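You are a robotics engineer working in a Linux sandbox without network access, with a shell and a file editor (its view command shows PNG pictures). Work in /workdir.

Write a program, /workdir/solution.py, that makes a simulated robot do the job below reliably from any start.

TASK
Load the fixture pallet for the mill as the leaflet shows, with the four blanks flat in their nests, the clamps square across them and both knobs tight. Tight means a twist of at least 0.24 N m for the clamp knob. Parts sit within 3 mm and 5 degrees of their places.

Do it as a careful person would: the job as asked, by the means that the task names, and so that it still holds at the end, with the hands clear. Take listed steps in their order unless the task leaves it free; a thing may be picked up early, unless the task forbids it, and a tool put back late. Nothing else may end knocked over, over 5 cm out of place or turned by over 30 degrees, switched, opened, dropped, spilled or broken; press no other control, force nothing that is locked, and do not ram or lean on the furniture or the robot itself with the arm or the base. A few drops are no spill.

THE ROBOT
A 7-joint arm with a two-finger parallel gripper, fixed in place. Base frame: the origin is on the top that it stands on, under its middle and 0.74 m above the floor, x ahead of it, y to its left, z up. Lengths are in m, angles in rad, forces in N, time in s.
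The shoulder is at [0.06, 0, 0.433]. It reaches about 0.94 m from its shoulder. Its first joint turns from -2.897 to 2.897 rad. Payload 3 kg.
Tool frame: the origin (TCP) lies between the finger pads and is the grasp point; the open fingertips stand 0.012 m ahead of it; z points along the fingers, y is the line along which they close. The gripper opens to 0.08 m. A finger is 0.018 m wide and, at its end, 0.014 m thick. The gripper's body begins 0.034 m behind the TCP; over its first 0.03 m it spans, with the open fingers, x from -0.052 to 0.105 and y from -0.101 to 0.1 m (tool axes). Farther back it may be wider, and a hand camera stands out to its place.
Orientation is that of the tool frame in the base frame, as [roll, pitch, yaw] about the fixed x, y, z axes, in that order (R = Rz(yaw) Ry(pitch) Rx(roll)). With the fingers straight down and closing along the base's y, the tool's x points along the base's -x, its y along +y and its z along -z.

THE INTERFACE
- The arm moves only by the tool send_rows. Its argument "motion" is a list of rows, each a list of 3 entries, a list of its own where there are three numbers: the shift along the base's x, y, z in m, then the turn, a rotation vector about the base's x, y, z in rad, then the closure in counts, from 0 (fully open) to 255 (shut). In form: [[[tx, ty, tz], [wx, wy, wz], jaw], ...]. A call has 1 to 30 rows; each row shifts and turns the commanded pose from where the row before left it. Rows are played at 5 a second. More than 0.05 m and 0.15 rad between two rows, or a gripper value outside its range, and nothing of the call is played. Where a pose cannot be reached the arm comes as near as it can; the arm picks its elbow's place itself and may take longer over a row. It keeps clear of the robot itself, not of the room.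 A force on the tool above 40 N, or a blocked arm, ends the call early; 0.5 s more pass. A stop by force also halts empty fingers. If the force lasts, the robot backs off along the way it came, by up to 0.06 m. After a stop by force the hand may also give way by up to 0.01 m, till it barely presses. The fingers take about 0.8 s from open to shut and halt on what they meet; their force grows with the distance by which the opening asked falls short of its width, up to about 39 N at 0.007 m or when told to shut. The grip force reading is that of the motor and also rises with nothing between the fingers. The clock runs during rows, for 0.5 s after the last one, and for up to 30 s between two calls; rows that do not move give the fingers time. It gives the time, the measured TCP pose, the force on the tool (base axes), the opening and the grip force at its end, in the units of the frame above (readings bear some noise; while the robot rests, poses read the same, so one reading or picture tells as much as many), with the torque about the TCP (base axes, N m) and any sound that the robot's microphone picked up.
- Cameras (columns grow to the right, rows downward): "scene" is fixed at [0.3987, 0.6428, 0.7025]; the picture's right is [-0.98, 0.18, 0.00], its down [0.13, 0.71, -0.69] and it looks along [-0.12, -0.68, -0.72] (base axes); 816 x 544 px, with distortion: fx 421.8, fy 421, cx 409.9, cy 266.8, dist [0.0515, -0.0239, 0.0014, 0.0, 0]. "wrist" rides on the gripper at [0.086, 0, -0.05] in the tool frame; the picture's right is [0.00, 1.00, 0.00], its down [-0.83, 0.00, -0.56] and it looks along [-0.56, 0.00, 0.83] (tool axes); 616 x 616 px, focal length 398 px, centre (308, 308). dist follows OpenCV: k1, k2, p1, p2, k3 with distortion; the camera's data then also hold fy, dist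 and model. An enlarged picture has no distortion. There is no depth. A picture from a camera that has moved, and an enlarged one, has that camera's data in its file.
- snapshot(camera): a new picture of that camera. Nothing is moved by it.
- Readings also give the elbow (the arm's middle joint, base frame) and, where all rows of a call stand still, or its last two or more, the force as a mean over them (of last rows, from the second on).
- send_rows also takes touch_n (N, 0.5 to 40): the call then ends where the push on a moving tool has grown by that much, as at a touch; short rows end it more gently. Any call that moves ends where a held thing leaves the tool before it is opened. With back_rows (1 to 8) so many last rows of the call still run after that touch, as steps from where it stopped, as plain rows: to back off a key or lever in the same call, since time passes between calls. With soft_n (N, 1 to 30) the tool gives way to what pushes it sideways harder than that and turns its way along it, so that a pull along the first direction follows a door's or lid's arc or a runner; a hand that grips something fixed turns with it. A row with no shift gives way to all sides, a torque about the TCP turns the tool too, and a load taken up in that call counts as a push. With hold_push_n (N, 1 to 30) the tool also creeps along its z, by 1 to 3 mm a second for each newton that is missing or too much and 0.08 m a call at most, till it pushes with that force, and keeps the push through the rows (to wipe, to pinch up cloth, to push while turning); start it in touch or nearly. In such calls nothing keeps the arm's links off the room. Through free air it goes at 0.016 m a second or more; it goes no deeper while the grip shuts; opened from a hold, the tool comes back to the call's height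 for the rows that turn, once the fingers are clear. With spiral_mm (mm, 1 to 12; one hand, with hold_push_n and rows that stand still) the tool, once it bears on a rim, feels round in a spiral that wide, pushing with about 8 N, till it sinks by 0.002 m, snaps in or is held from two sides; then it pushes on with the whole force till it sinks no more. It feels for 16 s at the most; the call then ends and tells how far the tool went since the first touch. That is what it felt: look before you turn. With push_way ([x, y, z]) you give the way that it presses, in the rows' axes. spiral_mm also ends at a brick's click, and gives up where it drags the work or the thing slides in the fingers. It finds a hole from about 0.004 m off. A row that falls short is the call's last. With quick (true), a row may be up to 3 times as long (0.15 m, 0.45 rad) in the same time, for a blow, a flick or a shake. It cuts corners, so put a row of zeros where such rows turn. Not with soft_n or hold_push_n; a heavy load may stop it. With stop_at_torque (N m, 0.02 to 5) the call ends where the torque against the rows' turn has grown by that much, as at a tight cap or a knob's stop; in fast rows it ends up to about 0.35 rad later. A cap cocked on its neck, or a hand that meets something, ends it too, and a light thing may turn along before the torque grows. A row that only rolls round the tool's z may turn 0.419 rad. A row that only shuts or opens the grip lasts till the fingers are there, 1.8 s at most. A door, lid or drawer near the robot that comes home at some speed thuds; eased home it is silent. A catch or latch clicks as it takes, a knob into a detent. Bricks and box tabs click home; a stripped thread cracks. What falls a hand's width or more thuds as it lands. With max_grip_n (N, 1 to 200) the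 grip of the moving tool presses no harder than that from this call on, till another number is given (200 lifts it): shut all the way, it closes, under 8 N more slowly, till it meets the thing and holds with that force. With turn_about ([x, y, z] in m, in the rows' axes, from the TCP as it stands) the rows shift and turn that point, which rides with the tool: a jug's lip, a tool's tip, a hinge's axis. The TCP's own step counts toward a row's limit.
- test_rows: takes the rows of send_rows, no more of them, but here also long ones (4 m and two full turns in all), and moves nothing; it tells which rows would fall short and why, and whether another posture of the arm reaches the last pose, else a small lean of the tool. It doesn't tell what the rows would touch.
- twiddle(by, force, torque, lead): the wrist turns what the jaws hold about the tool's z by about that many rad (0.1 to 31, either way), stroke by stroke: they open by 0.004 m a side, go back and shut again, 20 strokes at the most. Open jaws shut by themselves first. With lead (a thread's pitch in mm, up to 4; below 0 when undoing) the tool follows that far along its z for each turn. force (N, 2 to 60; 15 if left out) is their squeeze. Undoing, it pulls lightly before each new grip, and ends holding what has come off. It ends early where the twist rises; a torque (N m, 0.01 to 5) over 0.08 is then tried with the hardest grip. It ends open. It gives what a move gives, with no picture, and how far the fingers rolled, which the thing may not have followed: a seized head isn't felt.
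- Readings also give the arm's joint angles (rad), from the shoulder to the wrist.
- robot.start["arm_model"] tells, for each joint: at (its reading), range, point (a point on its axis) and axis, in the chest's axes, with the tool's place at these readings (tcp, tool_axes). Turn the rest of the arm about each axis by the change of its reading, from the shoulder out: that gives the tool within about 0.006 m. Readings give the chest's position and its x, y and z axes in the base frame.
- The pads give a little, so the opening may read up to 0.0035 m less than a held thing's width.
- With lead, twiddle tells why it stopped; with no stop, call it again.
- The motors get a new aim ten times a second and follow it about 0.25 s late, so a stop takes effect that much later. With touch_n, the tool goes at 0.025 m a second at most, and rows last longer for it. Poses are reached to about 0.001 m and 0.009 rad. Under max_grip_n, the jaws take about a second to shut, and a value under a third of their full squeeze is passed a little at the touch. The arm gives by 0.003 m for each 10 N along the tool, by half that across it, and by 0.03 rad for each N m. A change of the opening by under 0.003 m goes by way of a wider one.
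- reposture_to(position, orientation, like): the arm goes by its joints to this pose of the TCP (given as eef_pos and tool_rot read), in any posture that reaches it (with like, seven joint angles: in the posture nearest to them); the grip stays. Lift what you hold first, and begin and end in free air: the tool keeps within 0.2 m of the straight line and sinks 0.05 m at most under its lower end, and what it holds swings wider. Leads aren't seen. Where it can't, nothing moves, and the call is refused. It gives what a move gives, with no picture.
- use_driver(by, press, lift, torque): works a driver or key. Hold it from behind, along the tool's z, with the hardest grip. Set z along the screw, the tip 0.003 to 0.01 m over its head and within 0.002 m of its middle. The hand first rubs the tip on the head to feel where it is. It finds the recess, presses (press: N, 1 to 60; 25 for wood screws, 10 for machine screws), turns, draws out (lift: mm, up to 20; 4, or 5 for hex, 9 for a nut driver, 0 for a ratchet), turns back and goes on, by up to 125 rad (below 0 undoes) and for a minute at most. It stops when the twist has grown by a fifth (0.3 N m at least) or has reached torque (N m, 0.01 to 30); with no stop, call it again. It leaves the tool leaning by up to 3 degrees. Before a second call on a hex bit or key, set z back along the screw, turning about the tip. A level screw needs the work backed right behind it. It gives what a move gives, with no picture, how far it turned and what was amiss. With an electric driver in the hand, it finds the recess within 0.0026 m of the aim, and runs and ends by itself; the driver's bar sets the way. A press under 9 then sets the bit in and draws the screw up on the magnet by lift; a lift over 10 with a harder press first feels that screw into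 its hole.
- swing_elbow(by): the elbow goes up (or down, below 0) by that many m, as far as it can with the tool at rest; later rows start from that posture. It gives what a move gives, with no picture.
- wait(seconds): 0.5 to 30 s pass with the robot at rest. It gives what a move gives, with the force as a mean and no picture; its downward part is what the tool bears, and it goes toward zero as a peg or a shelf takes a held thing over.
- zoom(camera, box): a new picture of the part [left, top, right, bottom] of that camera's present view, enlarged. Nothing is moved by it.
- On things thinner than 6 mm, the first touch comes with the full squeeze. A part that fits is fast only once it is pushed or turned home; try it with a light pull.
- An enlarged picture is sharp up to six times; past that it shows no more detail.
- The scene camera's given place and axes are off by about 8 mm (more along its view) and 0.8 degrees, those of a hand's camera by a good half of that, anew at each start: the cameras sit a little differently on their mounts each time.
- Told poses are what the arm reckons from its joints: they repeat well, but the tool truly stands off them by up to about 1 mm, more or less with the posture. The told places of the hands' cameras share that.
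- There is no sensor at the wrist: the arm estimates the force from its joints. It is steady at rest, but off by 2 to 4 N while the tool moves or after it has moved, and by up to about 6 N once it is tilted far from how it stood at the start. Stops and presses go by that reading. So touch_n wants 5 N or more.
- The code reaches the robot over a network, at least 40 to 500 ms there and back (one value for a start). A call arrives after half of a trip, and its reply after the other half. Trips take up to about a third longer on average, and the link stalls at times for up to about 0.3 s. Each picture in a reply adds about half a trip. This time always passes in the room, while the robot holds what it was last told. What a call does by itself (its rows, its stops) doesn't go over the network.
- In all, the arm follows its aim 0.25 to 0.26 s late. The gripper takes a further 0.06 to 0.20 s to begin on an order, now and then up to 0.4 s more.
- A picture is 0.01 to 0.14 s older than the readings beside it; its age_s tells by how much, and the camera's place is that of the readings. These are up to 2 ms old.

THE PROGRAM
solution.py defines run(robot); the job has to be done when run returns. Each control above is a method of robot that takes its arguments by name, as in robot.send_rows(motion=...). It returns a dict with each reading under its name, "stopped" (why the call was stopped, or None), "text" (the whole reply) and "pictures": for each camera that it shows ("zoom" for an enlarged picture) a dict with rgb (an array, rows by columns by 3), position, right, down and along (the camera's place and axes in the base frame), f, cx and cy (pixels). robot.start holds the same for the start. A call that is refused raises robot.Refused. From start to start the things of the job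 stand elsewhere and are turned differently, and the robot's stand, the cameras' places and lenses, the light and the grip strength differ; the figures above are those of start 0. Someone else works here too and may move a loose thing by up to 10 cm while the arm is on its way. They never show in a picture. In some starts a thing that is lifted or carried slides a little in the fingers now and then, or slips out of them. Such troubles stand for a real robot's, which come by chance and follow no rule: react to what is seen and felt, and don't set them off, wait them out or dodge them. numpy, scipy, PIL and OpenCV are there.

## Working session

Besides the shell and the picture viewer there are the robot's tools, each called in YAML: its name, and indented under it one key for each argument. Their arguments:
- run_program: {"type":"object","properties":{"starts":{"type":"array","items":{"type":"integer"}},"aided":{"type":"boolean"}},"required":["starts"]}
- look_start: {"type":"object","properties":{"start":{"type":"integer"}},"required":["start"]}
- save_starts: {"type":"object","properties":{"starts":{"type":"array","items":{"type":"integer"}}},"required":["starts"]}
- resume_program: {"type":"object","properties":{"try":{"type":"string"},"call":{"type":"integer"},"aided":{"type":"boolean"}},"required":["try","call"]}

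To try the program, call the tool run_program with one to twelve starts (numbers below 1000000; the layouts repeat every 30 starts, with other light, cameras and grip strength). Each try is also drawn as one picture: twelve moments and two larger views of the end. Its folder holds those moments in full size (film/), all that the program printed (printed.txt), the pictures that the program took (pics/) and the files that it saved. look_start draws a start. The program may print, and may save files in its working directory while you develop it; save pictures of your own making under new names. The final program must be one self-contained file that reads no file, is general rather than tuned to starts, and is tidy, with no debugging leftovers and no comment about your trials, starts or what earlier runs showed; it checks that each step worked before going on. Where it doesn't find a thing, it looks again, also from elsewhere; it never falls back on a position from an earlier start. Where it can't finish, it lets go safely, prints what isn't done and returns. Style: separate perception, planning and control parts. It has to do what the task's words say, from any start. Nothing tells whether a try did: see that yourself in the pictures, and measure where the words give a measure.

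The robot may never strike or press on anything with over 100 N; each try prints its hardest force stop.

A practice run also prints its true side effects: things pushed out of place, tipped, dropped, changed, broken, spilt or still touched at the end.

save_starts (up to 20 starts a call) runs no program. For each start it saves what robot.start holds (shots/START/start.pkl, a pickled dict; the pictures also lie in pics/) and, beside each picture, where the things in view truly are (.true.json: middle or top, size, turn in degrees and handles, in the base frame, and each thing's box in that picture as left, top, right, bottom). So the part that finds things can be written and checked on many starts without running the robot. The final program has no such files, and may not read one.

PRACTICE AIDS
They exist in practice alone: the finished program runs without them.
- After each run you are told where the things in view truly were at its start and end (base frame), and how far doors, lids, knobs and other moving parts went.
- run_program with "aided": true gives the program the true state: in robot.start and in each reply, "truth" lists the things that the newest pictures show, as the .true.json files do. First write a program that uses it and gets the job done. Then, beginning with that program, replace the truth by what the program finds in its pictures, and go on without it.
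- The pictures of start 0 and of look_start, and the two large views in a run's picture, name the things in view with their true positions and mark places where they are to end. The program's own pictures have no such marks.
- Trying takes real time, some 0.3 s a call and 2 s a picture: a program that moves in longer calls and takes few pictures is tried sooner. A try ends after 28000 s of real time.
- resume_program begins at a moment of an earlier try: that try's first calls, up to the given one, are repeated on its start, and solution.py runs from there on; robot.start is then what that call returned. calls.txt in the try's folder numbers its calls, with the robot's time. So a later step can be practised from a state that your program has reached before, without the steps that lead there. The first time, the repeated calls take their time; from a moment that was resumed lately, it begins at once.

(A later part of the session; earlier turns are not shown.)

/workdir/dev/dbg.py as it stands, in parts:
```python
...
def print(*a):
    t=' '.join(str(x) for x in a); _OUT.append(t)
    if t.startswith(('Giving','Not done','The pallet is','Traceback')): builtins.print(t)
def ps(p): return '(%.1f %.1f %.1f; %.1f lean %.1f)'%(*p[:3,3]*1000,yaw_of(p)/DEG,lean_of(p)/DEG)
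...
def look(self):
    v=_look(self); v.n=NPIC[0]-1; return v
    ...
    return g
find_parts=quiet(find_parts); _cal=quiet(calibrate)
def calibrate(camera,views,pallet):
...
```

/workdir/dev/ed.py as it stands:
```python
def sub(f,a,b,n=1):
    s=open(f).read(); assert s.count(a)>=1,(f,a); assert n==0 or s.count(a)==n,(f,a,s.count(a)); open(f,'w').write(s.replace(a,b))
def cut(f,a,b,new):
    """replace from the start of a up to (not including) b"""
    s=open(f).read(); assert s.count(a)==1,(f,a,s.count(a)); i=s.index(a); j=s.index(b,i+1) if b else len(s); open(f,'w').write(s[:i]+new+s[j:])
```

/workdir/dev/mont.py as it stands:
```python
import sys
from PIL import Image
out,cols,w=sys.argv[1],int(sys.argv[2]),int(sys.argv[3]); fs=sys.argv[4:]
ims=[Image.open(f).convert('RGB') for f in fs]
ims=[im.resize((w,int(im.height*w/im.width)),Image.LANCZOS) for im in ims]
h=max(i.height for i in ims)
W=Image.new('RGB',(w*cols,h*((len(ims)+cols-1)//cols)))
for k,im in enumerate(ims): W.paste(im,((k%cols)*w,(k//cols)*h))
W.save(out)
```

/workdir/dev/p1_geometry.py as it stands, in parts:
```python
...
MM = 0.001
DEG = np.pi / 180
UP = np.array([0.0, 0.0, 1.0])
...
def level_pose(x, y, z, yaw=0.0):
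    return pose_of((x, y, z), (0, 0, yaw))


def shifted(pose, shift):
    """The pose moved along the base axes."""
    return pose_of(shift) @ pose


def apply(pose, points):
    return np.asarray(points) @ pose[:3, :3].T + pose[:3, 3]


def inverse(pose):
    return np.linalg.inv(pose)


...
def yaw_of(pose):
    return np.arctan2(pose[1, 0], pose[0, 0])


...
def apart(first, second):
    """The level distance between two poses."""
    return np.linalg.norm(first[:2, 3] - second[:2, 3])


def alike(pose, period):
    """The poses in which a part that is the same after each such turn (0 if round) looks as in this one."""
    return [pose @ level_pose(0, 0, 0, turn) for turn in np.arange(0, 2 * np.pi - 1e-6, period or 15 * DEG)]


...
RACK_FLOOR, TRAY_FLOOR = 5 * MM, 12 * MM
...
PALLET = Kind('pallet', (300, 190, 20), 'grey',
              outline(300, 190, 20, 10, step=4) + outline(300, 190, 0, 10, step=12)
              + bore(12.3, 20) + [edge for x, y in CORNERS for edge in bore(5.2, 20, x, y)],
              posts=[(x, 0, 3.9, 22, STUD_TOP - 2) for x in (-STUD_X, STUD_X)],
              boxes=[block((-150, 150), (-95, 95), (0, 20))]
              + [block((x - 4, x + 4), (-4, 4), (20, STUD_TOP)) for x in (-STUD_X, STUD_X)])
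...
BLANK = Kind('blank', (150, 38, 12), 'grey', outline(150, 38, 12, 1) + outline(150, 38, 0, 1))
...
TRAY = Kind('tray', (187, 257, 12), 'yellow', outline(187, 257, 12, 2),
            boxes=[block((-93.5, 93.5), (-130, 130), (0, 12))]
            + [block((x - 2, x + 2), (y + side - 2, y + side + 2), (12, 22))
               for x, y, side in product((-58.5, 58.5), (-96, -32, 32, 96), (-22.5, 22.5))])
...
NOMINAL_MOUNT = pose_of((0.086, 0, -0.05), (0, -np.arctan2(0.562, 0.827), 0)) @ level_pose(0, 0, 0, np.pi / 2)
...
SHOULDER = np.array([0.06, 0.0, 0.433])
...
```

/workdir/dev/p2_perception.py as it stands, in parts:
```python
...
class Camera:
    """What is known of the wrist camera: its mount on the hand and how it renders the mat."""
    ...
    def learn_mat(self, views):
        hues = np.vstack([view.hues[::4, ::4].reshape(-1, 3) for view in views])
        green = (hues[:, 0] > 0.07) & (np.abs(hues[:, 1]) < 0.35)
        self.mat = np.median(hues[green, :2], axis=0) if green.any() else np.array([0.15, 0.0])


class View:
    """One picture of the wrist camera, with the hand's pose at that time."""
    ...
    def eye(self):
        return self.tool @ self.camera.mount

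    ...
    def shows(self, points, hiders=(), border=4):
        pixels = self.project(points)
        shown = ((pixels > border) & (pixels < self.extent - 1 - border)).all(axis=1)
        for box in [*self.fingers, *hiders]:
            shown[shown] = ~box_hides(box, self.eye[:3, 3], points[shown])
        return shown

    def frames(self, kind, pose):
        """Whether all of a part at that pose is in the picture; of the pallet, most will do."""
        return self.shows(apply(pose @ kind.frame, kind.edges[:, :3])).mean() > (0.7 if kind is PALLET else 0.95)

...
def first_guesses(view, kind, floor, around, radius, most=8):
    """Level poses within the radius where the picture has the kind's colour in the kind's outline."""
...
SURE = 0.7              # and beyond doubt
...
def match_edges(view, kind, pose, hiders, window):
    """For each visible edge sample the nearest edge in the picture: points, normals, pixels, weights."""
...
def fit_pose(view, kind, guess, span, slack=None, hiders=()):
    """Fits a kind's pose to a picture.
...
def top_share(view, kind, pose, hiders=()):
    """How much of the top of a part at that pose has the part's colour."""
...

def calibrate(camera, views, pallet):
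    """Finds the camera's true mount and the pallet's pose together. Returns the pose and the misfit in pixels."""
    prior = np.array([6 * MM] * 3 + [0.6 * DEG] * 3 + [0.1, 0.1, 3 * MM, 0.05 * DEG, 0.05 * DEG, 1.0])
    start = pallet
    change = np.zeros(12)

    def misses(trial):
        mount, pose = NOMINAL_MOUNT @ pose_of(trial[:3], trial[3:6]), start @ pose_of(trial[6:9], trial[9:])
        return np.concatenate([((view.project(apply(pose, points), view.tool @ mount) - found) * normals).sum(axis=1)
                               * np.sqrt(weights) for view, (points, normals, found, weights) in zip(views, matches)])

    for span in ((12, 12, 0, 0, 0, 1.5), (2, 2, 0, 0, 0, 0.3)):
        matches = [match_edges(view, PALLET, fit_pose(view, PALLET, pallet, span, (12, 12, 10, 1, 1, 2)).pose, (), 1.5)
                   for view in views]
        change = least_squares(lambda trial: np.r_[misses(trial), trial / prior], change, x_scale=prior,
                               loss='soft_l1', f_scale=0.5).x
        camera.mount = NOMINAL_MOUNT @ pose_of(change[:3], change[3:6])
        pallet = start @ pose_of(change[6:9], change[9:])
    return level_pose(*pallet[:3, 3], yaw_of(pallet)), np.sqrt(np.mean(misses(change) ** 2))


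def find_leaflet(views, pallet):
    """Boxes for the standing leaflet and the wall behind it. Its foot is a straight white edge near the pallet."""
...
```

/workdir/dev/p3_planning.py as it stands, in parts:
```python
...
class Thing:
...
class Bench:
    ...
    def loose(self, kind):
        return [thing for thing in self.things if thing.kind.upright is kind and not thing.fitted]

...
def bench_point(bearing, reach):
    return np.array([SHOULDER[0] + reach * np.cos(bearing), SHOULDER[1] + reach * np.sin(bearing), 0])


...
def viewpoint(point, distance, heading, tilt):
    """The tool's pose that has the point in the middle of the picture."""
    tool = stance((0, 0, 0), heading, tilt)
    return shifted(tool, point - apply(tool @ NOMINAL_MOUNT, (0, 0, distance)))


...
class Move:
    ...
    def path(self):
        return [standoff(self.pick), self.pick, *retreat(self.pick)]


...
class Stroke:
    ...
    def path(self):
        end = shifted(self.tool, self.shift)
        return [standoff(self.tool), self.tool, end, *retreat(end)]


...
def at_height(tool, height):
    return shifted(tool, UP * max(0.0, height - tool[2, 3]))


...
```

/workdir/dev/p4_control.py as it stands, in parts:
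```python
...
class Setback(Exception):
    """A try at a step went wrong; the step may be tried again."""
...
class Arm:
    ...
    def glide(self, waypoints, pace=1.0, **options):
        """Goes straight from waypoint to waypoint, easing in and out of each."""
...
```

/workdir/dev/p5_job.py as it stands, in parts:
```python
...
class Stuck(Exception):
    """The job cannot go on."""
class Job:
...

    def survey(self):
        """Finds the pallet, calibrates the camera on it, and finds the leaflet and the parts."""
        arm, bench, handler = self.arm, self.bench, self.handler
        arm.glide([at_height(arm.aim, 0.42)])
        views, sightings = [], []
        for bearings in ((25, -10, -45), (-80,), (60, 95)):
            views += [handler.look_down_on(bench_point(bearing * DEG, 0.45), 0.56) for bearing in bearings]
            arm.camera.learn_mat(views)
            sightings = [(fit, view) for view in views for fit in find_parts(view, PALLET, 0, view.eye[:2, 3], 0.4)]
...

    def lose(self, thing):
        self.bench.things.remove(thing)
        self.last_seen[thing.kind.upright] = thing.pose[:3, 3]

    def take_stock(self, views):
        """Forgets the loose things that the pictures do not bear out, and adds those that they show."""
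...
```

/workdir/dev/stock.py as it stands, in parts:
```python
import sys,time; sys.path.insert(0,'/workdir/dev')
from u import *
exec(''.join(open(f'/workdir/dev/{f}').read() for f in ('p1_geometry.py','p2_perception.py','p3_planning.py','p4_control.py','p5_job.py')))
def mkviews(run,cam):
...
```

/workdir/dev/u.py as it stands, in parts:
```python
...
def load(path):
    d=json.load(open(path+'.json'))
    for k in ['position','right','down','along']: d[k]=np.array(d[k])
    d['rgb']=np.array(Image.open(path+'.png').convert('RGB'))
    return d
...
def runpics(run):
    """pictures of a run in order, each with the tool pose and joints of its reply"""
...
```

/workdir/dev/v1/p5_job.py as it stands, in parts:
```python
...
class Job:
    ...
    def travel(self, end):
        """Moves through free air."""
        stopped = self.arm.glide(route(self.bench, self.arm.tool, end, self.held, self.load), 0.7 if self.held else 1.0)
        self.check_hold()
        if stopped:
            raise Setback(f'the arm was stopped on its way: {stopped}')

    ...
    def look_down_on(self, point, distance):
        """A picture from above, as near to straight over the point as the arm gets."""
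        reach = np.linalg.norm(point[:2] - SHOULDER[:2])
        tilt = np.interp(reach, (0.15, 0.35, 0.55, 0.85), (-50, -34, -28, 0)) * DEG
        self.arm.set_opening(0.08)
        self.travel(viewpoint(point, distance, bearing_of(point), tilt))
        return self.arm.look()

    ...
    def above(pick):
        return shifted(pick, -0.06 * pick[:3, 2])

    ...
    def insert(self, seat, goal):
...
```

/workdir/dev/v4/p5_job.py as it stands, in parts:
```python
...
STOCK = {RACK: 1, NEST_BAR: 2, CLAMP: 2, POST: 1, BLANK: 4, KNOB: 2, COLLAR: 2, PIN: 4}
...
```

```bash
cd /workdir/dev; cat > /tmp/e.py <<'E'
import sys; sys.path.insert(0,'/workdir/dev')
from ed import sub,cut
f='p2_perception.py'
sub(f,'''def calibrate(camera, views, pallet):''','''def fit_pallet(view, guess):
    """Fits the pallet to a picture whose camera may sit well off its nominal place."""
    slack = (12, 12, 12, 1, 1, 3)
    fits = [fit_pose(view, PALLET, shifted(guess, rise * MM * UP), (12, 12, 0, 0, 0, 3), slack) for rise in (0, 12, -12)]
    return fit_pose(view, PALLET, max(fits, key=lambda fit: fit.support).pose, (3, 3, 9, 0, 0, 0.5), slack)


def find_pallet(view):
    """The fits of the pallet in a picture from high above."""
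    fits = [fit_pallet(view, guess) for guess in first_guesses(view, PALLET, 0, view.eye[:2, 3], 0.4, 3)]
    return [fit for fit in fits if view.frames(PALLET, fit.pose) and fit.support * top_share(view, PALLET, fit.pose) > SURE]


def calibrate(camera, views, pallet):''')
sub(f,'''    prior = np.array([6 * MM] * 3 + [0.6 * DEG] * 3 +''','''    prior = np.array([6 * MM, 6 * MM, 10 * MM] + [0.6 * DEG] * 3 +''')
sub(f,'''    for span in ((12, 12, 0, 0, 0, 1.5), (2, 2, 0, 0, 0, 0.3)):
        matches = [match_edges(view, PALLET, fit_pose(view, PALLET, pallet, span, (12, 12, 10, 1, 1, 2)).pose, (), 1.5)
                   for view in views]
''','''    for _ in range(2):
        matches = [match_edges(view, PALLET, fit_pallet(view, pallet).pose, (), 1.5) for view in views]
''')
f='p5_job.py'
cut(f,'    def survey(self):','    def lose(self, thing):','''    def spot_pallet(self, distance):
        """Looks round the robot till the pallet shows. Returns all the pictures, and those that show it."""
        views = []
        for bearings in ((25, -10, -45), (-80,), (60, 95), (130, -115)):
            views += [self.handler.look_down_on(bench_point(bearing * DEG, 0.45), distance) for bearing in bearings]
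            self.arm.camera.learn_mat(views)
            sightings = [(fit, view) for view in views for fit in find_pallet(view)]
            if sightings:
                pose = max(sightings, key=lambda sighting: sighting[0].support)[0].pose
                self.bench.pallet = max(alike(level_pose(*pose[:2, 3], 0, yaw_of(pose)), np.pi),
                                        key=lambda pose: pose[:2, 0] @ (pose[:2, 3] - SHOULDER[:2]))
                return views, [view for fit, view in sightings if apart(fit.pose, pose) < 0.03]
        raise Setback('the pallet was not found')

    def measure_pallet(self, distance):
        """Finds the pallet and the leaflet, and calibrates the camera. Returns the pictures from high above."""
        arm, bench, handler = self.arm, self.bench, self.handler
        views, seeing = self.spot_pallet(distance)
        views.append(handler.look_down_on(bench.pallet[:3, 3], 0.5))
        bench.leaflet = find_leaflet(views, bench.pallet)
        for x, distance, heading, tilt in ((0, 0.3, 0, -34), (-0.07, 0.22, 0, 5), (0.06, 0.25, 80, 0),
                                           (0.08, 0.24, -80, 0), (-0.08, 0.24, -80, -15)):
            handler.travel(viewpoint(apply(bench.pallet, (x, 0, 0.02)), distance,
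                                     yaw_of(bench.pallet) + heading * DEG, tilt * DEG))
            seeing.append(arm.look())
        bench.pallet, misfit = calibrate(arm.camera, seeing + views[-1:], bench.pallet)
        if misfit > 1.0:
            raise Setback('the pictures of the pallet do not agree')
        bench.leaflet = find_leaflet(views, bench.pallet)
        return views

    def survey(self):
        """Finds the pallet, the leaflet and the parts."""
        bench, handler = self.bench, self.handler
        self.arm.glide([at_height(self.arm.aim, 0.42)])
        for distance in (0.56, 0.48, 0.62):
            try:
                views = self.measure_pallet(distance)
                views += [handler.look_down_on(apply(bench.pallet, (x, 0, 0)), 0.42) for x in (-0.3, 0.3)]
                break
            except Setback as setback:
                print(f'Setback: {setback}.')
        else:
            raise Stuck('the pallet could not be measured')
        self.take_stock(views)
        blanks = [thing.pose for thing in bench.loose(BLANK) if thing.pose[2, 3] > bench.level + TRAY_FLOOR / 2]
        if len(blanks) == STOCK[BLANK]:
            middle = np.mean(blanks, axis=0)[:2, 3]
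            bench.things.append(Thing(TRAY, level_pose(*middle, bench.level, yaw_of(blanks[0]))))

''')
E
cat ed.py; python3 /tmp/e.py; sed -i 's/^find_parts=quiet(find_parts); /find_parts=quiet(find_parts); find_pallet=quiet(find_pallet); /' dbg.py
cat > /tmp/t.py <<'E'
import sys,glob; sys.path.insert(0,'/workdir/dev')
from stock import *
for run in sorted(glob.glob('/workdir/runs/018_*')[:3]+glob.glob('/workdir/runs/028_*')):
    cam=Camera(); V=[]
    for d in runpics(run)[:9]:
        T=np.eye(4);T[:3,:3]=d['R'];T[:3,3]=d['p']; v=View(cam,d,T,d['w']); v.file=d['file']; V.append(v)
    cam.learn_mat(V[:3]); t=time.time()
    S=[(f,v) for v in V[:3] for f in find_pallet(v)]
    s=' '.join('%.2f'%f.support for f,v in S)
    if len(V)>=9:
        p=max(S,key=lambda s:s[0].support)[0].pose; p=level_pose(*p[:2,3],0,yaw_of(p))
        p,m=calibrate(cam,[v for f,v in S]+V[4:9]+V[3:4],p); d=inverse(NOMINAL_MOUNT)@cam.mount
        s+=' '+ps(p)+' %.2f '%m+str((d[:3,3]*1000).round(2))+open(run+'/dbg.txt').read().split('calibrated')[1].split('\n')[0][:70]
    print(run[-11:],s,'%.0fs'%(time.time()-t))
E
python3 /tmp/t.py
```

```text
def sub(f,a,b,n=1):
    s=open(f).read(); assert s.count(a)>=1,(f,a); assert n==0 or s.count(a)==n,(f,a,s.count(a)); open(f,'w').write(s.replace(a,b))
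def cut(f,a,b,new):
    """replace from the start of a up to (not including) b"""
    s=open(f).read(); assert s.count(a)==1,(f,a,s.count(a)); i=s.index(a); j=s.index(b,i+1) if b else len(s); open(f,'w').write(s[:i]+new+s[j:])
018_start13 0.99 0.74 (572.8 133.9 -0.0; 45.0) 0.49 [ 0.72 -2.81  0.02] (572.8 133.9 -0.0; 45.0 lean 0.0) misfit 0.49 [ 0.72 -2.81  0.02] [ 2 35s
018_start15 0.98 0.75 (572.5 134.2 0.8; 45.0) 0.47 [ 5.31 -5.19 -9.03] (572.5 134.2 0.7; 44.9 lean 0.0) misfit 0.42 [ 5.5  -5.42 -8.89] [ 4. 35s
018_start16 0.99 0.78 (572.5 134.2 -0.4; 44.9) 0.47 [  2.6   -1.72 -10.82] (572.5 134.2 -0.4; 44.9 lean 0.0) misfit 0.47 [  2.6   -1.72 -10.82]  32s
028_start30 0.98 0.75 9s
028_start31 0.97 0.73 (571.7 134.4 -0.4; 45.0) 0.57 [2.12 0.48 3.73] (571.7 134.4 -0.4; 45.0 lean 0.0) misfit 0.57 [2.12 0.48 3.73] [ -2.6 35s
028_start32 0.97 0.95 10s
028_start33 0.98 0.77 (572.7 134.2 0.3; 45.0) 0.48 [  2.45  -2.86 -11.08] (572.7 134.2 0.3; 45.0 lean 0.0) misfit 0.48 [  2.46  -2.89 -11.05] [ 33s
028_start34 0.93 0.72 (572.7 134.8 -0.2; 45.0) 0.63 [3.7  1.64 1.06] (572.7 134.8 -0.1; 45.0 lean 0.0) misfit 0.63 [3.69 1.64 1.06] [4.96  36s
028_start35 0.99 0.77 (572.6 134.5 -0.0; 45.1) 0.49 [  1.67   0.94 -11.23] (572.6 134.5 -0.0; 45.1 lean 0.0) misfit 0.49 [  1.67   0.94 -11.23]  32s
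```

```bash
cd /workdir; grep -n "== 11" -A14 runs/028_start31/dbg.txt | cut -c1-220; cat dev/calls.py | head -12
```

```text
125:== 11 bridge clamp 69.0 0 call 259 cpu 86
126-  pick (231.7 -17.2 -0.4; 41.6 lean 0.0) hold [ 0.    0.   16.82] bridge clamp turn 47 tilt 28 open 34 cost 3.3 RELAY
127-    fit #59 bridge clamp d [0.34 0.3  0.  ] [-0.   -0.   -0.09] s0.77 n156
128-    fit #60 bridge clamp d [0.01 0.46 0.  ] [ 0.   -0.   -0.34] s0.59 n125
129-    held w23.9 load [-7.77  0.5  14.81] q [ 0.41  0.46 -0.32  2.92 -0.67  0.22  0.06]
130-      [278] t501 send_rows {'touch_n': 7} [ 316.5 -308.4   15.8] F [0.0, 0.0, 0.8] M [-0.04, 0.0, -0.15] w23.9 ['stopped in row 16: touch']
131-    set down (317.3 -308.4 -0.4; -45.0 lean 0.0)
132-  pick (317.3 -308.4 -0.4; -45.0 lean 0.0) hold [ 0.  0. 14.] bridge clamp turn 5 tilt 0 open 34 cost 0.5 put turn 27
133-    fit #61 bridge clamp d [-0.57 -0.25  0.  ] [-0.   -0.    0.29] s0.93 n166
134-    fit #62 bridge clamp d [0.26 0.41 0.  ] [-0.   -0.    0.18] s0.72 n137
135-    held w23.9 load [-0.16  0.35 13.93] q [-0.84  0.66  0.03  2.55  0.29 -0.07 -0.33]
136-      [291] t520 send_rows {} [ 348.4 -257.3  114. ] F [-0.4, 0.5, 0.7] M [0.04, 0.08, 0.02] w0.0 ['heard: thud, thud', 'stopped in row 11: the held thing left the tool; the commanded pose is now the measured one']
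137-Setback: the bridge clamp is not in the fingers.
138-  FIND 0 v3 at (349,-257) r160 4s: clamp(327,-117,7 l0)0.03 clamp(343,-136,7 l0)0.02 clamp#0(345,-191,34 l0)0.01
139-stock #65 rack(531,316) clamp(186,52) knob(341,-116) knob(354,-198) collar(429,187) collar(374,182) tray(718,416)
import pickle,sys,numpy as np
np.set_printoptions(precision=2,suppress=True,linewidth=220)
L=pickle.load(open(f'/workdir/runs/{sys.argv[1]}/log.pkl','rb'))
for f in L[int(sys.argv[2]):int(sys.argv[3])+1]:
    if 'eef_pos' in f: print(f['n'],f['tag'],'t%.0f'%f['t'],np.round(np.array(f['eef_pos'])*1000,1),np.round(np.degrees(f['tool_rot'])),'w%.1f'%(f['grip_width']*1000),'F',f['ft_force'],'q',np.array(f['joint angles']),len(f['kw'].get('motion',[])),(f.get('stopped') or '')[:70])
    else: print(f['n'],f['tag'],str(f.get('would fall short') or '')[:150])
```

```bash
cd /workdir; python3 dev/calls.py 028_start31 284 293 | cut -c1-200; python3 - <<'E'
import pickle,numpy as np
L=pickle.load(open('/workdir/runs/028_start31/log.pkl','rb'))
print(np.round([r[0]+r[1] for r in L[291]['kw']['motion']],3)[:14])
E
python3 - <<'E'
import sys; sys.path.insert(0,'/workdir/dev')
from u import *
P=runpics('/workdir/runs/028_start31'); print([P[i]['file'] for i in (61,62,63,64)])
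import subprocess; subprocess.run(['python3','/workdir/dev/mont.py','/tmp/m.png','4','380']+[P[i]['file'] for i in (62,63,64,65)])
E
```

```text
284 snapshot 
285 send_rows t511 [ 316.5 -308.2   31.5] [180.  -0. 135.] w33.8 F [-0.4, 0.0, 1.9] q [-0.85  0.68  0.04  2.54  0.29 -0.07 -0.33] 7 
286 send_rows t513 [ 316.8 -308.3   13.5] [-180.    0.  135.] w33.8 F [0.4, 0.5, 1.1] q [-0.86  0.74  0.04  2.5   0.29 -0.11 -0.34] 6 
287 send_rows t514 [ 316.8 -308.2   13.5] [-180.    0.  135.] w23.9 F [0.2, 0.5, 1.1] q [-0.86  0.74  0.04  2.51  0.29 -0.11 -0.34] 3 
288 snapshot 
289 send_rows t516 [ 316.7 -308.7   37.4] [-180.    0.  135.] w23.9 F [-1.3, 0.8, -0.8] q [-0.84  0.66  0.03  2.55  0.29 -0.07 -0.33] 5 
290 test_rows 
291 send_rows t520 [ 348.4 -257.3  114. ] [-180.    0.  145.] w0.0 F [-0.4, 0.5, 0.7] q [-0.62  0.37 -0.05  2.7   0.23  0.07 -0.29] 30 stopped in row 11: the held thing left the tool; the commanded po
292 send_rows t521 [ 348.2 -257.8  113.9] [-180.    0.  145.] w33.8 F [0.1, 0.6, -0.2] q [-0.62  0.37 -0.05  2.7   0.24  0.07 -0.29] 3 
293 send_rows t524 [ 347.9 -257.4  173.9] [-180.    0.  145.] w33.8 F [-0.8, 1.1, -1.4] q [-0.5   0.14 -0.2   2.76  0.11  0.24 -0.19] 8 
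[[-0.    -0.     0.006 -0.     0.    -0.   ]
 [-0.    -0.     0.014 -0.     0.    -0.   ]
 [-0.    -0.     0.02  -0.     0.    -0.   ]
 [-0.    -0.     0.02  -0.     0.    -0.   ]
 [-0.    -0.     0.012 -0.     0.    -0.   ]
 [-0.    -0.     0.005 -0.     0.    -0.   ]
 [ 0.005  0.007 -0.     0.     0.     0.024]
 [ 0.011  0.017 -0.     0.     0.     0.055]
 [ 0.015  0.025 -0.     0.     0.     0.079]
 [ 0.015  0.025 -0.     0.     0.     0.079]
 [ 0.015  0.025 -0.     0.     0.     0.079]
 [ 0.015  0.025 -0.     0.     0.     0.079]
 [ 0.015  0.025 -0.     0.     0.     0.079]
 [ 0.015  0.025 -0.     0.     0.     0.079]]
['/workdir/runs/028_start31/pics/324_wrist.png', '/workdir/runs/028_start31/pics/328_wrist.png', '/workdir/runs/028_start31/pics/336_wrist.png', '/workdir/runs/028_start31/pics/340_wrist.png']
```

View /tmp/m.png

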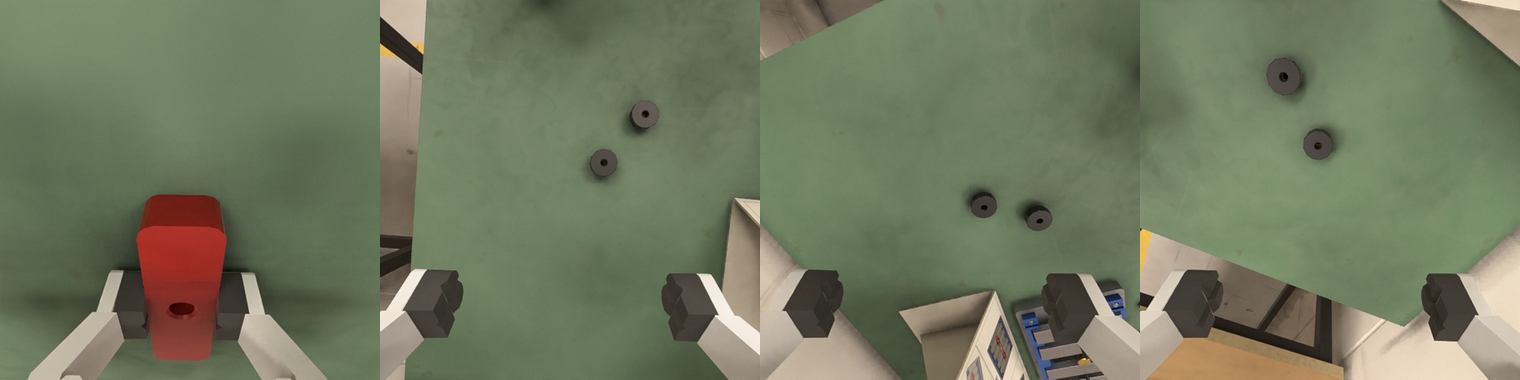

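```bash
cd /workdir; for r in runs/012_* runs/018_* runs/028_*; do awk -v r=${r#runs/} '/^== /{k=$3" "$4} /^  pick/{if (w) {print "     next",$2,$3,$4,$8; w=0}; p=$2" "$3} /left the tool/{s=$0; sub(/.*send_rows/,"",s); sub(/F \[.*\] w/,"w",s); sub(/; the commanded.*/,"",s); sub(/: the held thing left the tool/,"",s); printf "%s %s from %s %s",r,k,p,s; w=1} END{if(w) print ""}' $r/dbg.txt; done | cut -c1-200
```

```text
012_start1 dowel pin from (504.1 263.3  {} [427.7  94.3  65.3] w0.0 ['stopped in row 23     next (540.8 334.4 5.7; hold
018_start12 dowel pin from (515.2 266.7  {} [595.3 228.8 128.7] w0.0 ['heard: thud', 'stopped in row 17     next (488.1 237.3 5.1; hold
018_start14 blank 40.0 from (807.7 331.1  {} [774.4 309.2  66.7] w0.0 ['stopped in row 8     next (807.0 327.6 12.8; hold
018_start14 blank 98.0 from (842.3 278.1  {} [805.9 254.4  71.6] w0.0 ['stopped in row 9     next (838.3 274.7 12.8; hold
018_start14 blank 98.0 from (838.3 274.7  {} [801.7 251.2  71.9] w0.0 ['stopped in row 9     next (830.8 271.1 12.8; hold
018_start14 bridge clamp from (188.3 -20.0  {} [245.2 -13.6  72.7] w0.0 ['stopped in row 10     next (201.3 -18.4 0.8; hold
018_start16 blank 98.0 from (847.6 284.4  {} [701.8 245.9 116.5] w0.0 ['stopped in row 16     next (807.3 205.1 -0.4; hold
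028_start31 bridge clamp from (317.3 -308.4  {} [ 348.4 -257.3  114. ] w0.0 ['heard: thud, thud', 'stopped in row 11     next (228.2 82.4 -0.4; hold
028_start33 dowel pin from (476.8 300.2  {} [564.4 255.5 128.2] w0.0 ['heard: thud', 'stopped in row 18     next (495.6 265.2 0.3; hold
028_start33 dowel pin from (278.7 -370.6  {} [ 272.1 -305.8   67.9] w0.0 ['stopped in row 15     next (280.3 -326.2 0.3; hold
028_start34 dowel pin from (484.3 304.0  {} [530.5   2.3 128. ] w0.0 ['stopped in row 1     next (529.2 10.6 19.9; hold
028_start34 blank -98.0 from (708.8 414.4  {} [653.4 349.3 114.1] w0.0 ['stopped in row 11     next (702.5 408.5 11.9; hold
```

```bash
cd /workdir; python3 - <<'E'
import pickle,numpy as np
L=pickle.load(open('/workdir/runs/028_start31/log.pkl','rb'))
open('/workdir/solution.py','w').write(f'''
def run(robot):
    r=robot.send_rows(motion={L[291]['kw']['motion']!r}); print(r['text'][-420:])
''')
E
sed -n 289,293p runs/028_start31/calls.txt | cut -c1-100
```

```text
289 516.2 s send_rows
290 517.0 s test_rows
291 519.7 s send_rows
292 521.3 s send_rows
293 523.5 s send_rows
```

resume_program:
  try: "028_start31"
  call: 290

```text
start 31: the program ran to its end; ended at 520 s after 1 calls; force stops 0; side effects: none; picture: runs/029_start31/film.png
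truly, at the start (base frame, m): nest bar middle [0.375, 0.034, 0.009], turned -40.0 degrees; nest bar middle [0.388, -0.056, 0.009], turned 135.0 degrees; bar blank middle [0.655, 0.487, 0.018], turned -138.0 degrees; bar blank middle [0.698, 0.44, 0.018], turned -138.0 degrees; bar blank middle [0.741, 0.393, 0.018], turned -138.0 degrees; bar blank middle [0.784, 0.346, 0.018], turned -138.0 degrees; dowel pin middle [0.559, 0.37, 0.019], turned -117.0 degrees; dowel pin middle [0.541, 0.334, 0.019], turned -117.0 degrees; dowel pin middle [0.522, 0.298, 0.019], turned -117.0 degrees; dowel pin middle [0.504, 0.263, 0.019], turned -117.0 degrees; setting post middle [0.436, 0.248, 0.019], turned -161.0 degrees; bridge clamp middle [0.186, 0.051, 0.007], turned -105.0 degrees; thrust collar middle [0.375, 0.182, 0.005], turned -139.0 degrees; bridge clamp middle [0.233, -0.017, 0.007], turned -139.0 degrees; thrust collar middle [0.429, 0.187, 0.005], turned -153.0 degrees; clamp knob middle [0.342, -0.116, 0.011], turned -173.0 degrees
truly, at the end (base frame, m): nest bar middle [0.521, 0.186, 0.029], turned 45.0 degrees; nest bar middle [0.624, 0.083, 0.029], turned -135.0 degrees; bar blank middle [0.503, 0.066, 0.038], turned 135.0 degrees; bar blank middle [0.544, 0.106, 0.038], turned 135.0 degrees; bar blank middle [0.601, 0.162, 0.038], turned 135.0 degrees; bar blank middle [0.642, 0.204, 0.038], turned 135.0 degrees; setting post middle [0.572, 0.134, 0.031], turned -176.0 degrees; bridge clamp middle [0.186, 0.051, 0.007], turned -105.0 degrees; thrust collar middle [0.375, 0.182, 0.005], turned -139.0 degrees; bridge clamp middle [0.319, -0.286, 0.007], turned 145.0 degrees; thrust collar middle [0.429, 0.187, 0.005], turned -153.0 degrees; clamp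 knob middle [0.342, -0.116, 0.011], turned -173.0 degrees; clamp knob middle [0.355, -0.199, 0.011], turned -129.0 degrees
ment: [-0.02, 0.05, 0.06]
grip_width: 0.0
finger_force: 19.5
joint angles: [-0.618, 0.368, -0.052, 2.704, 0.236, 0.072, -0.281]
elbow: [0.213, -0.114, 0.6981]
joints allow a turn about the tool's z of: [2.967, -4.363]
chest position: [0.0001, 0.0002, 0.433]
chest axes: [[1.0, 0.0002, 0.0], [-0.0002, 1.0, 0.0], [0.0, 0.0, 1.0]]
stopped in row 11: the held thing left the tool; the commanded pose is now the measured one
```

```bash
cd /workdir; cat > solution.py <<'E'
def run(robot):
    out=[]
    for k in range(14):
        r=robot.send_rows(motion=[[[0,0,0.012] if k<6 else [0.008,0.012,0],[0,0,0],255]])
        out.append('%.1f z%.0f w%.1f f%.0f %s %s'%(r['t'],r['eef_pos'][2]*1000,r['grip_width']*1000,r['finger_force'],r.get('heard',''),(r['stopped'] or '')[:20]))
        robot.snapshot(camera='wrist')
        if r['grip_width']<0.01: break
    print(' | '.join(out))
E
```

```text
(no output)
```

resume_program:
  try: "028_start31"
  call: 290

```text
start 31: the program ran to its end; ended at 523 s after 12 calls; force stops 0; side effects: none; picture: runs/030_start31/film.png
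truly, at the start (base frame, m): nest bar middle [0.375, 0.034, 0.009], turned -40.0 degrees; nest bar middle [0.388, -0.056, 0.009], turned 135.0 degrees; bar blank middle [0.655, 0.487, 0.018], turned -138.0 degrees; bar blank middle [0.698, 0.44, 0.018], turned -138.0 degrees; bar blank middle [0.741, 0.393, 0.018], turned -138.0 degrees; bar blank middle [0.784, 0.346, 0.018], turned -138.0 degrees; dowel pin middle [0.559, 0.37, 0.019], turned -117.0 degrees; dowel pin middle [0.541, 0.334, 0.019], turned -117.0 degrees; dowel pin middle [0.522, 0.298, 0.019], turned -117.0 degrees; dowel pin middle [0.504, 0.263, 0.019], turned -117.0 degrees; setting post middle [0.436, 0.248, 0.019], turned -161.0 degrees; bridge clamp middle [0.186, 0.051, 0.007], turned -105.0 degrees; thrust collar middle [0.375, 0.182, 0.005], turned -139.0 degrees; bridge clamp middle [0.233, -0.017, 0.007], turned -139.0 degrees; thrust collar middle [0.429, 0.187, 0.005], turned -153.0 degrees; clamp knob middle [0.342, -0.116, 0.011], turned -173.0 degrees
truly, at the end (base frame, m): nest bar middle [0.521, 0.186, 0.029], turned 45.0 degrees; nest bar middle [0.624, 0.083, 0.029], turned -135.0 degrees; bar blank middle [0.503, 0.066, 0.038], turned 135.0 degrees; bar blank middle [0.544, 0.106, 0.038], turned 135.0 degrees; bar blank middle [0.601, 0.162, 0.038], turned 135.0 degrees; bar blank middle [0.642, 0.204, 0.038], turned 135.0 degrees; setting post middle [0.572, 0.134, 0.031], turned -176.0 degrees; bridge clamp middle [0.186, 0.051, 0.007], turned -105.0 degrees; thrust collar middle [0.375, 0.182, 0.005], turned -139.0 degrees; bridge clamp middle [0.252, -0.375, 0.007], turned 149.0 degrees; thrust collar middle [0.429, 0.187, 0.005], turned -153.0 degrees; clamp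 knob middle [0.342, -0.116, 0.011], turned -173.0 degrees; clamp knob middle [0.355, -0.199, 0.011], turned -129.0 degrees
517.8 z49 w23.9 f25   | 518.8 z61 w23.9 f25   | 519.8 z73 w23.9 f25   | 520.8 z85 w23.9 f25   | 521.8 z97 w24.3 f0   | 523.0 z101 w0.0 f20  stopped in row 1: th
```

```bash
cd /workdir; cat > /tmp/mk.py <<'E'
import pickle,sys,numpy as np
L=pickle.load(open('/workdir/runs/028_start31/log.pkl','rb'))
open('/workdir/solution.py','w').write(f'''
def run(robot):
    r=robot.send_rows(motion={L[287]['kw']['motion']!r},max_grip_n={sys.argv[1]}); print(r['t'],r['grip_width'],r['finger_force'])
    r=robot.send_rows(motion={L[289]['kw']['motion']!r}); print(r['t'],r['grip_width'],r['finger_force'])
    r=robot.send_rows(motion={L[291]['kw']['motion']!r}); print(r['t'],r['grip_width'],r['finger_force'],r['eef_pos'],r['text'].split('chest axes')[1][50:])
    r=robot.wait(seconds=1); print(r['grip_width'])
''')
E
python3 /tmp/mk.py 10
```

```text
(no output)
```

resume_program:
  try: "028_start31"
  call: 286

```text
start 31: the program ran to its end; ended at 521 s after 4 calls; force stops 0; side effects: none; picture: runs/031_start31/film.png
truly, at the start (base frame, m): nest bar middle [0.375, 0.034, 0.009], turned -40.0 degrees; nest bar middle [0.388, -0.056, 0.009], turned 135.0 degrees; bar blank middle [0.655, 0.487, 0.018], turned -138.0 degrees; bar blank middle [0.698, 0.44, 0.018], turned -138.0 degrees; bar blank middle [0.741, 0.393, 0.018], turned -138.0 degrees; bar blank middle [0.784, 0.346, 0.018], turned -138.0 degrees; dowel pin middle [0.559, 0.37, 0.019], turned -117.0 degrees; dowel pin middle [0.541, 0.334, 0.019], turned -117.0 degrees; dowel pin middle [0.522, 0.298, 0.019], turned -117.0 degrees; dowel pin middle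 [0.504, 0.263, 0.019], turned -117.0 degrees; setting post middle [0.436, 0.248, 0.019], turned -161.0 degrees; bridge clamp middle [0.186, 0.051, 0.007], turned -105.0 degrees; thrust collar middle [0.375, 0.182, 0.005], turned -139.0 degrees; bridge clamp middle [0.233, -0.017, 0.007], turned -139.0 degrees; thrust collar middle [0.429, 0.187, 0.005], turned -153.0 degrees; clamp knob middle [0.342, -0.116, 0.011], turned -173.0 degrees
truly, at the end (base frame, m): nest bar middle [0.521, 0.186, 0.029], turned 45.0 degrees; nest bar middle [0.624, 0.083, 0.029], turned -135.0 degrees; bar blank middle [0.503, 0.066, 0.038], turned 135.0 degrees; bar blank middle [0.544, 0.106, 0.038], turned 135.0 degrees; bar blank middle [0.601, 0.162, 0.038], turned 135.0 degrees; bar blank middle [0.642, 0.204, 0.038], turned 135.0 degrees; setting post middle [0.572, 0.134, 0.031], turned -176.0 degrees; bridge clamp middle [0.186, 0.051, 0.007], turned -105.0 degrees; thrust collar middle [0.375, 0.182, 0.005], turned -139.0 degrees; bridge clamp middle [0.322, -0.305, 0.012], turned 147.0 degrees; thrust collar middle [0.429, 0.187, 0.005], turned -153.0 degrees; clamp knob middle [0.342, -0.116, 0.011], turned -173.0 degrees; clamp knob middle [0.355, -0.199, 0.011], turned -129.0 degrees
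514.7 0.0239 10.3
516.4 0.0239 10.1
519.1 0.0 0.2 [0.3483, -0.2578, 0.1145] 0.0, 1.0]]
stopped in row 11: the held thing left the tool; the commanded pose is now the measured one
0.0
```

```bash
cd /workdir; cat > solution.py <<'E'
def run(robot):
    out=[]
    robot.send_rows(motion=[[[0,0,0],[0,0,0],255]]*3,max_grip_n=10)
    robot.send_rows(motion=[[[0,0,0.008],[0,0,0],255]]*3)
    for k in range(14):
        r=robot.send_rows(motion=[[[0,0,0.012] if k<6 else [0.008,0.012,0],[0,0,0],255]])
        out.append('%.1f z%.0f w%.1f f%.0f %s %s'%(r['t'],r['eef_pos'][2]*1000,r['grip_width']*1000,r['finger_force'],r.get('heard',''),(r['stopped'] or '')[:20]))
        if r['grip_width']<0.01: break
    robot.wait(seconds=1)
    print(' | '.join(out))
E
```

```text
(no output)
```

resume_program:
  try: "028_start31"
  call: 286

```text
start 31: the program ran to its end; ended at 529 s after 17 calls; force stops 0; side effects: bridge clamp is still touched; picture: runs/032_start31/film.png
truly, at the start (base frame, m): nest bar middle [0.375, 0.034, 0.009], turned -40.0 degrees; nest bar middle [0.388, -0.056, 0.009], turned 135.0 degrees; bar blank middle [0.655, 0.487, 0.018], turned -138.0 degrees; bar blank middle [0.698, 0.44, 0.018], turned -138.0 degrees; bar blank middle [0.741, 0.393, 0.018], turned -138.0 degrees; bar blank middle [0.784, 0.346, 0.018], turned -138.0 degrees; dowel pin middle [0.559, 0.37, 0.019], turned -117.0 degrees; dowel pin middle [0.541, 0.334, 0.019], turned -117.0 degrees; dowel pin middle [0.522, 0.298, 0.019], turned -117.0 degrees; dowel pin middle [0.504, 0.263, 0.019], turned -117.0 degrees; setting post middle [0.436, 0.248, 0.019], turned -161.0 degrees; bridge clamp middle [0.186, 0.051, 0.007], turned -105.0 degrees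; thrust collar middle [0.375, 0.182, 0.005], turned -139.0 degrees; bridge clamp middle [0.233, -0.017, 0.007], turned -139.0 degrees; thrust collar middle [0.429, 0.187, 0.005], turned -153.0 degrees; clamp knob middle [0.342, -0.116, 0.011], turned -173.0 degrees
truly, at the end (base frame, m): nest bar middle [0.521, 0.186, 0.029], turned 45.0 degrees; nest bar middle [0.624, 0.083, 0.029], turned -135.0 degrees; bar blank middle [0.503, 0.066, 0.038], turned 135.0 degrees; bar blank middle [0.544, 0.106, 0.038], turned 135.0 degrees; bar blank middle [0.601, 0.162, 0.038], turned 135.0 degrees; bar blank middle [0.642, 0.204, 0.038], turned 135.0 degrees; setting post middle [0.572, 0.134, 0.031], turned -176.0 degrees; bridge clamp middle [0.186, 0.051, 0.007], turned -105.0 degrees; thrust collar middle [0.375, 0.182, 0.005], turned -139.0 degrees; bridge clamp middle [0.381, -0.212, 0.103], turned 135.0 degrees; thrust collar middle [0.429, 0.187, 0.005], turned -153.0 degrees; clamp knob middle [0.342, -0.116, 0.011], turned -173.0 degrees; clamp knob middle [0.355, -0.199, 0.011], turned -129.0 degrees; leaflet middle [0.731, -0.013, 0.133], turned -136.0 degrees; fixture pallet middle [0.573, 0.134, 0.038], turned -135.0 degrees
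516.8 z49 w23.9 f10   | 517.6 z61 w23.9 f10   | 518.4 z73 w23.9 f11   | 519.2 z85 w23.9 f10   | 520.1 z97 w23.9 f10   | 520.9 z109 w23.9 f11   | 521.7 z110 w23.9 f11   | 522.5 z110 w23.9 f10   | 523.4 z110 w23.9 f11   | 524.2 z109 w23.9 f10   | 525.0 z110 w23.9 f11   | 525.8 z109 w23.9 f11   | 526.6 z109 w23.9 f10   | 527.4 z110 w23.9 f10
```

```bash
cd /workdir; awk '/^== 2/{p=1} p' runs/028_start33/dbg.txt | grep -v "^    fit\|held" | sed -n '6,30p' | cut -c1-190; awk '/^== 2/{p=1} /^== 3/{p=0} p' runs/028_start33/dbg.txt | grep -v "^    fit" | tail -32 | cut -c1-190
```

```text
stock #28 rack(496,305) bar(401,-83) bar(415,-8) clamp(223,127) clamp(195,3) post(437,203) blank(702,448) blank(788,353) blank(746,401) blank(831,307) knob(268,-101) knob(434,-232) collar(34
  pick (495.6 265.2 0.3; 50.2 lean 0.0) hold [-5.   0.  13.3] dowel pin#0 turn 19 tilt 0 open 13 cost 2.3 RELAY
      [143] t296 send_rows {'touch_n': 7} [ 350.  -272.1   15.7] F [0.2, -1.6, 0.6] M [0.24, 0.0, 0.16] w8.6 ['stopped in row 14: touch']
    set down (353.8 -275.9 0.3; -45.0 lean 0.0)
      [146] test: row 5, 6, 7, 8, 9 (row 5: joint 5 at its end (1 is at the shoulder); short by 0.003 m and 
      [147] test: row 5, 6, 7, 8, 9 (row 5: joint 5 at its end (1 is at the shoulder); short by 0.011 m and 
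      [148] test: row 5, 6, 7, 8, 9 (row 5: joint 5 at its end (1 is at the shoulder); short by 0.003 m and 
  pick (353.8 -275.9 0.3; -45.0 lean 0.0) hold [ 0.   0.  13.3] dowel pin#0 turn -2 tilt 0 open 20 cost 0.0 RELAY
      [164] t330 send_rows {'touch_n': 7} [ 275.  -340.3   13.5] F [-0.1, -0.2, 1.5] M [0.03, 0.06, 0.13] w8.6 ['stopped in row 15: touch']
    set down (273.5 -340.7 0.3; -60.0 lean 0.0)
      [167] test: row 5, 6, 7, 8, 9 (row 5: joint 5 at its end (1 is at the shoulder); short by 0.003 m and 
      [168] test: row 5, 6, 7, 8, 9 (row 5: joint 5 at its end (1 is at the shoulder); short by 0.01 m and 0
      [169] test: row 5, 6, 7, 8, 9 (row 5: joint 5 at its end (1 is at the shoulder); short by 0.003 m and 
  pick (273.5 -340.7 0.3; -60.0 lean 0.0) hold [ 0.   0.  13.3] dowel pin#0 turn -2 tilt 0 open 20 cost 0.0 RELAY
      [185] t362 send_rows {'touch_n': 7} [ 354.3 -272.3   13.6] F [1.9, 0.2, 0.7] M [-0.02, 0.2, 0.04] w8.6 ['stopped in row 15: touch']
    set down (353.3 -271.5 0.3; -45.0 lean 0.0)
      [188] test: row 5, 6, 7, 8, 9 (row 5: joint 5 at its end (1 is at the shoulder); short by 0.003 m and 
      [189] test: row 5, 6, 7, 8, 9 (row 5: joint 5 at its end (1 is at the shoulder); short by 0.01 m and 0
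      [190] test: row 5, 6, 7, 8, 9 (row 5: joint 5 at its end (1 is at the shoulder); short by 0.003 m and 
  pick (353.3 -271.5 0.3; -45.0 lean 0.0) hold [ 0.   0.  13.3] dowel pin#0 turn -2 tilt 0 open 20 cost 0.0 RELAY
      [206] t396 send_rows {'touch_n': 7} [ 268.3 -346.4   13.5] F [-0.6, -0.3, 1.1] M [0.04, -0.13, 0.2] w8.6 ['stopped in row 15: touch']
    set down (268.1 -346.2 0.3; -60.0 lean 0.0)
      [209] test: row 5, 6, 7, 8, 9 (row 5: joint 5 at its end (1 is at the shoulder); short by 0.003 m and 
      [210] test: row 5, 6, 7, 8, 9 (row 5: joint 5 at its end (1 is at the shoulder); short by 0.013 m and 
      [211] test: row 5, 6, 7, 8, 9 (row 5: joint 5 at its end (1 is at the shoulder); short by 0.003 m and 
    held w8.6 load [ 0.43 -0.16 12.82] q [-0.91  0.66 -0.03  2.55 -0.25 -0.07  0.06]
      [646] t1094 send_rows {'touch_n': 7} [ 263.8 -366.8   13.3] F [-0.5, -2.3, -0.3] M [0.28, -0.03, 0.04] w8.6 ['stopped in row 14: touch']
    set down (263.2 -366.7 0.3; -60.0 lean 0.0)
      [649] test: row 5, 6, 7, 8, 9 (row 5: joint 5 at its end (1 is at the shoulder); short by 0.005 m and 
      [650] test: row 5, 6, 7, 8, 9 (row 5: joint 5 at its end (1 is at the shoulder); short by 0.018 m and 
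      [651] test: row 5, 6, 7, 8, 9 (row 5: joint 5 at its end (1 is at the shoulder); short by 0.004 m and 
  pick (263.2 -366.7 0.3; -60.0 lean 0.0) hold [ 0.   0.  13.3] dowel pin#0 turn 1 tilt 0 open 20 cost 0.0 RELAY
    held w8.6 load [ 0.57  0.18 13.12] q [-1.08  0.67 -0.01  2.49 -0.12 -0.02  0.18]
      [667] t1128 send_rows {'touch_n': 7} [ 317.7 -306.6   13.6] F [-0.2, -0.4, 1.7] M [0.12, -0.02, -0.06] w8.6 ['stopped in row 16: touch']
    set down (317.4 -305.9 0.3; -45.0 lean 0.0)
      [670] test: row 5, 6, 7, 8, 9 (row 5: joint 5 at its end (1 is at the shoulder); short by 0.006 m and 
      [671] test: row 5, 6, 7, 8, 9 (row 5: joint 5 at its end (1 is at the shoulder); short by 0.022 m and 
      [672] test: row 5, 6, 7, 8, 9 (row 5: joint 5 at its end (1 is at the shoulder); short by 0.006 m and 
  pick (317.4 -305.9 0.3; -45.0 lean 0.0) hold [ 0.   0.  13.3] dowel pin#0 turn 5 tilt 0 open 20 cost 0.0 RELAY
    held w8.6 load [ 0.33 -0.54 13.62] q [-0.89  0.65 -0.03  2.56 -0.26 -0.07  0.06]
      [688] t1162 send_rows {'touch_n': 7} [ 279.8 -371.6   13.6] F [-0.8, -1.2, 0.6] M [0.17, -0.09, 0.04] w8.6 ['stopped in row 15: touch']
    set down (278.7 -370.6 0.3; -75.0 lean 0.0)
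  pick (278.7 -370.6 0.3; 105.0 lean 0.0) hold [11.   0.  15.8] dowel pin#0 turn 164 tilt 52 open 20 cost 11.2 RELAY
    held w9.0 load [-5.53  0.57 18.23] q [-0.96  0.56  0.08  2.73 -2.77  1.05  0.02]
      [706] t1192 send_rows {} [ 272.1 -305.8   67.9] F [0.5, -1.8, -0.7] M [0.07, -0.06, -0.08] w0.0 ['stopped in row 15: the held thing left the tool; the commanded pose is now the measure
Setback: the dowel pin is not in the fingers.
  FIND 6 v3 at (270,-326) r160 17s: pin#0(281,-325,5 l0)0.52 pin(239,-458,14 l0)0.30 pin(264,-484,13 l6)0.28
  FIND 7 v3 at (281,-325) r15 7s: pin#0(280,-326,5 l0)0.58
stock #120 rack(496,305) bar(401,-83) bar(415,-8) clamp(223,127) clamp(195,3) post(437,203) blank(702,448) blank(788,353) blank(746,401) blank(831,307) knob(268,-101) knob(434,-232) collar(3
  pick (280.3 -326.2 0.3; -94.5 lean 0.0) hold [11.   0.  15.8] dowel pin#0 turn -38 tilt 52 open 20 cost 2.3 RELAY
    held w8.8 load [-5.96 -0.15 18.38] q [-1.39  0.85  0.16  1.88  0.29  1.25  0.29]
      [747] t1290 send_rows {'touch_n': 7} [ 298.9 -397.3   23.9] F [1.0, -2.3, -0.1] M [0.25, -0.2, 0.23] w8.8 ['stopped in row 16: touch']
    set down (309.0 -396.1 0.3; 0.0 lean 0.0)
  pick (309.0 -396.1 0.3; -60.0 lean 0.0) hold [ 0.   0.  28.5] dowel pin turn -2 tilt 0 open 20 cost 0.2 put turn 0
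    held w8.8 load [-0.04 -0.24 29.22] q [-1.11  0.66  0.05  2.37 -0.28  0.11  0.25]
      [765] t1327 send_rows {'touch_n': 10} [716.5 175.   35.5] F [-1.6, -0.8, 1.1] M [0.08, -0.1, 0.11] w8.8 ['stopped in row 19: touch']
    left 0.1 [0.37 0.24 0.11]
```

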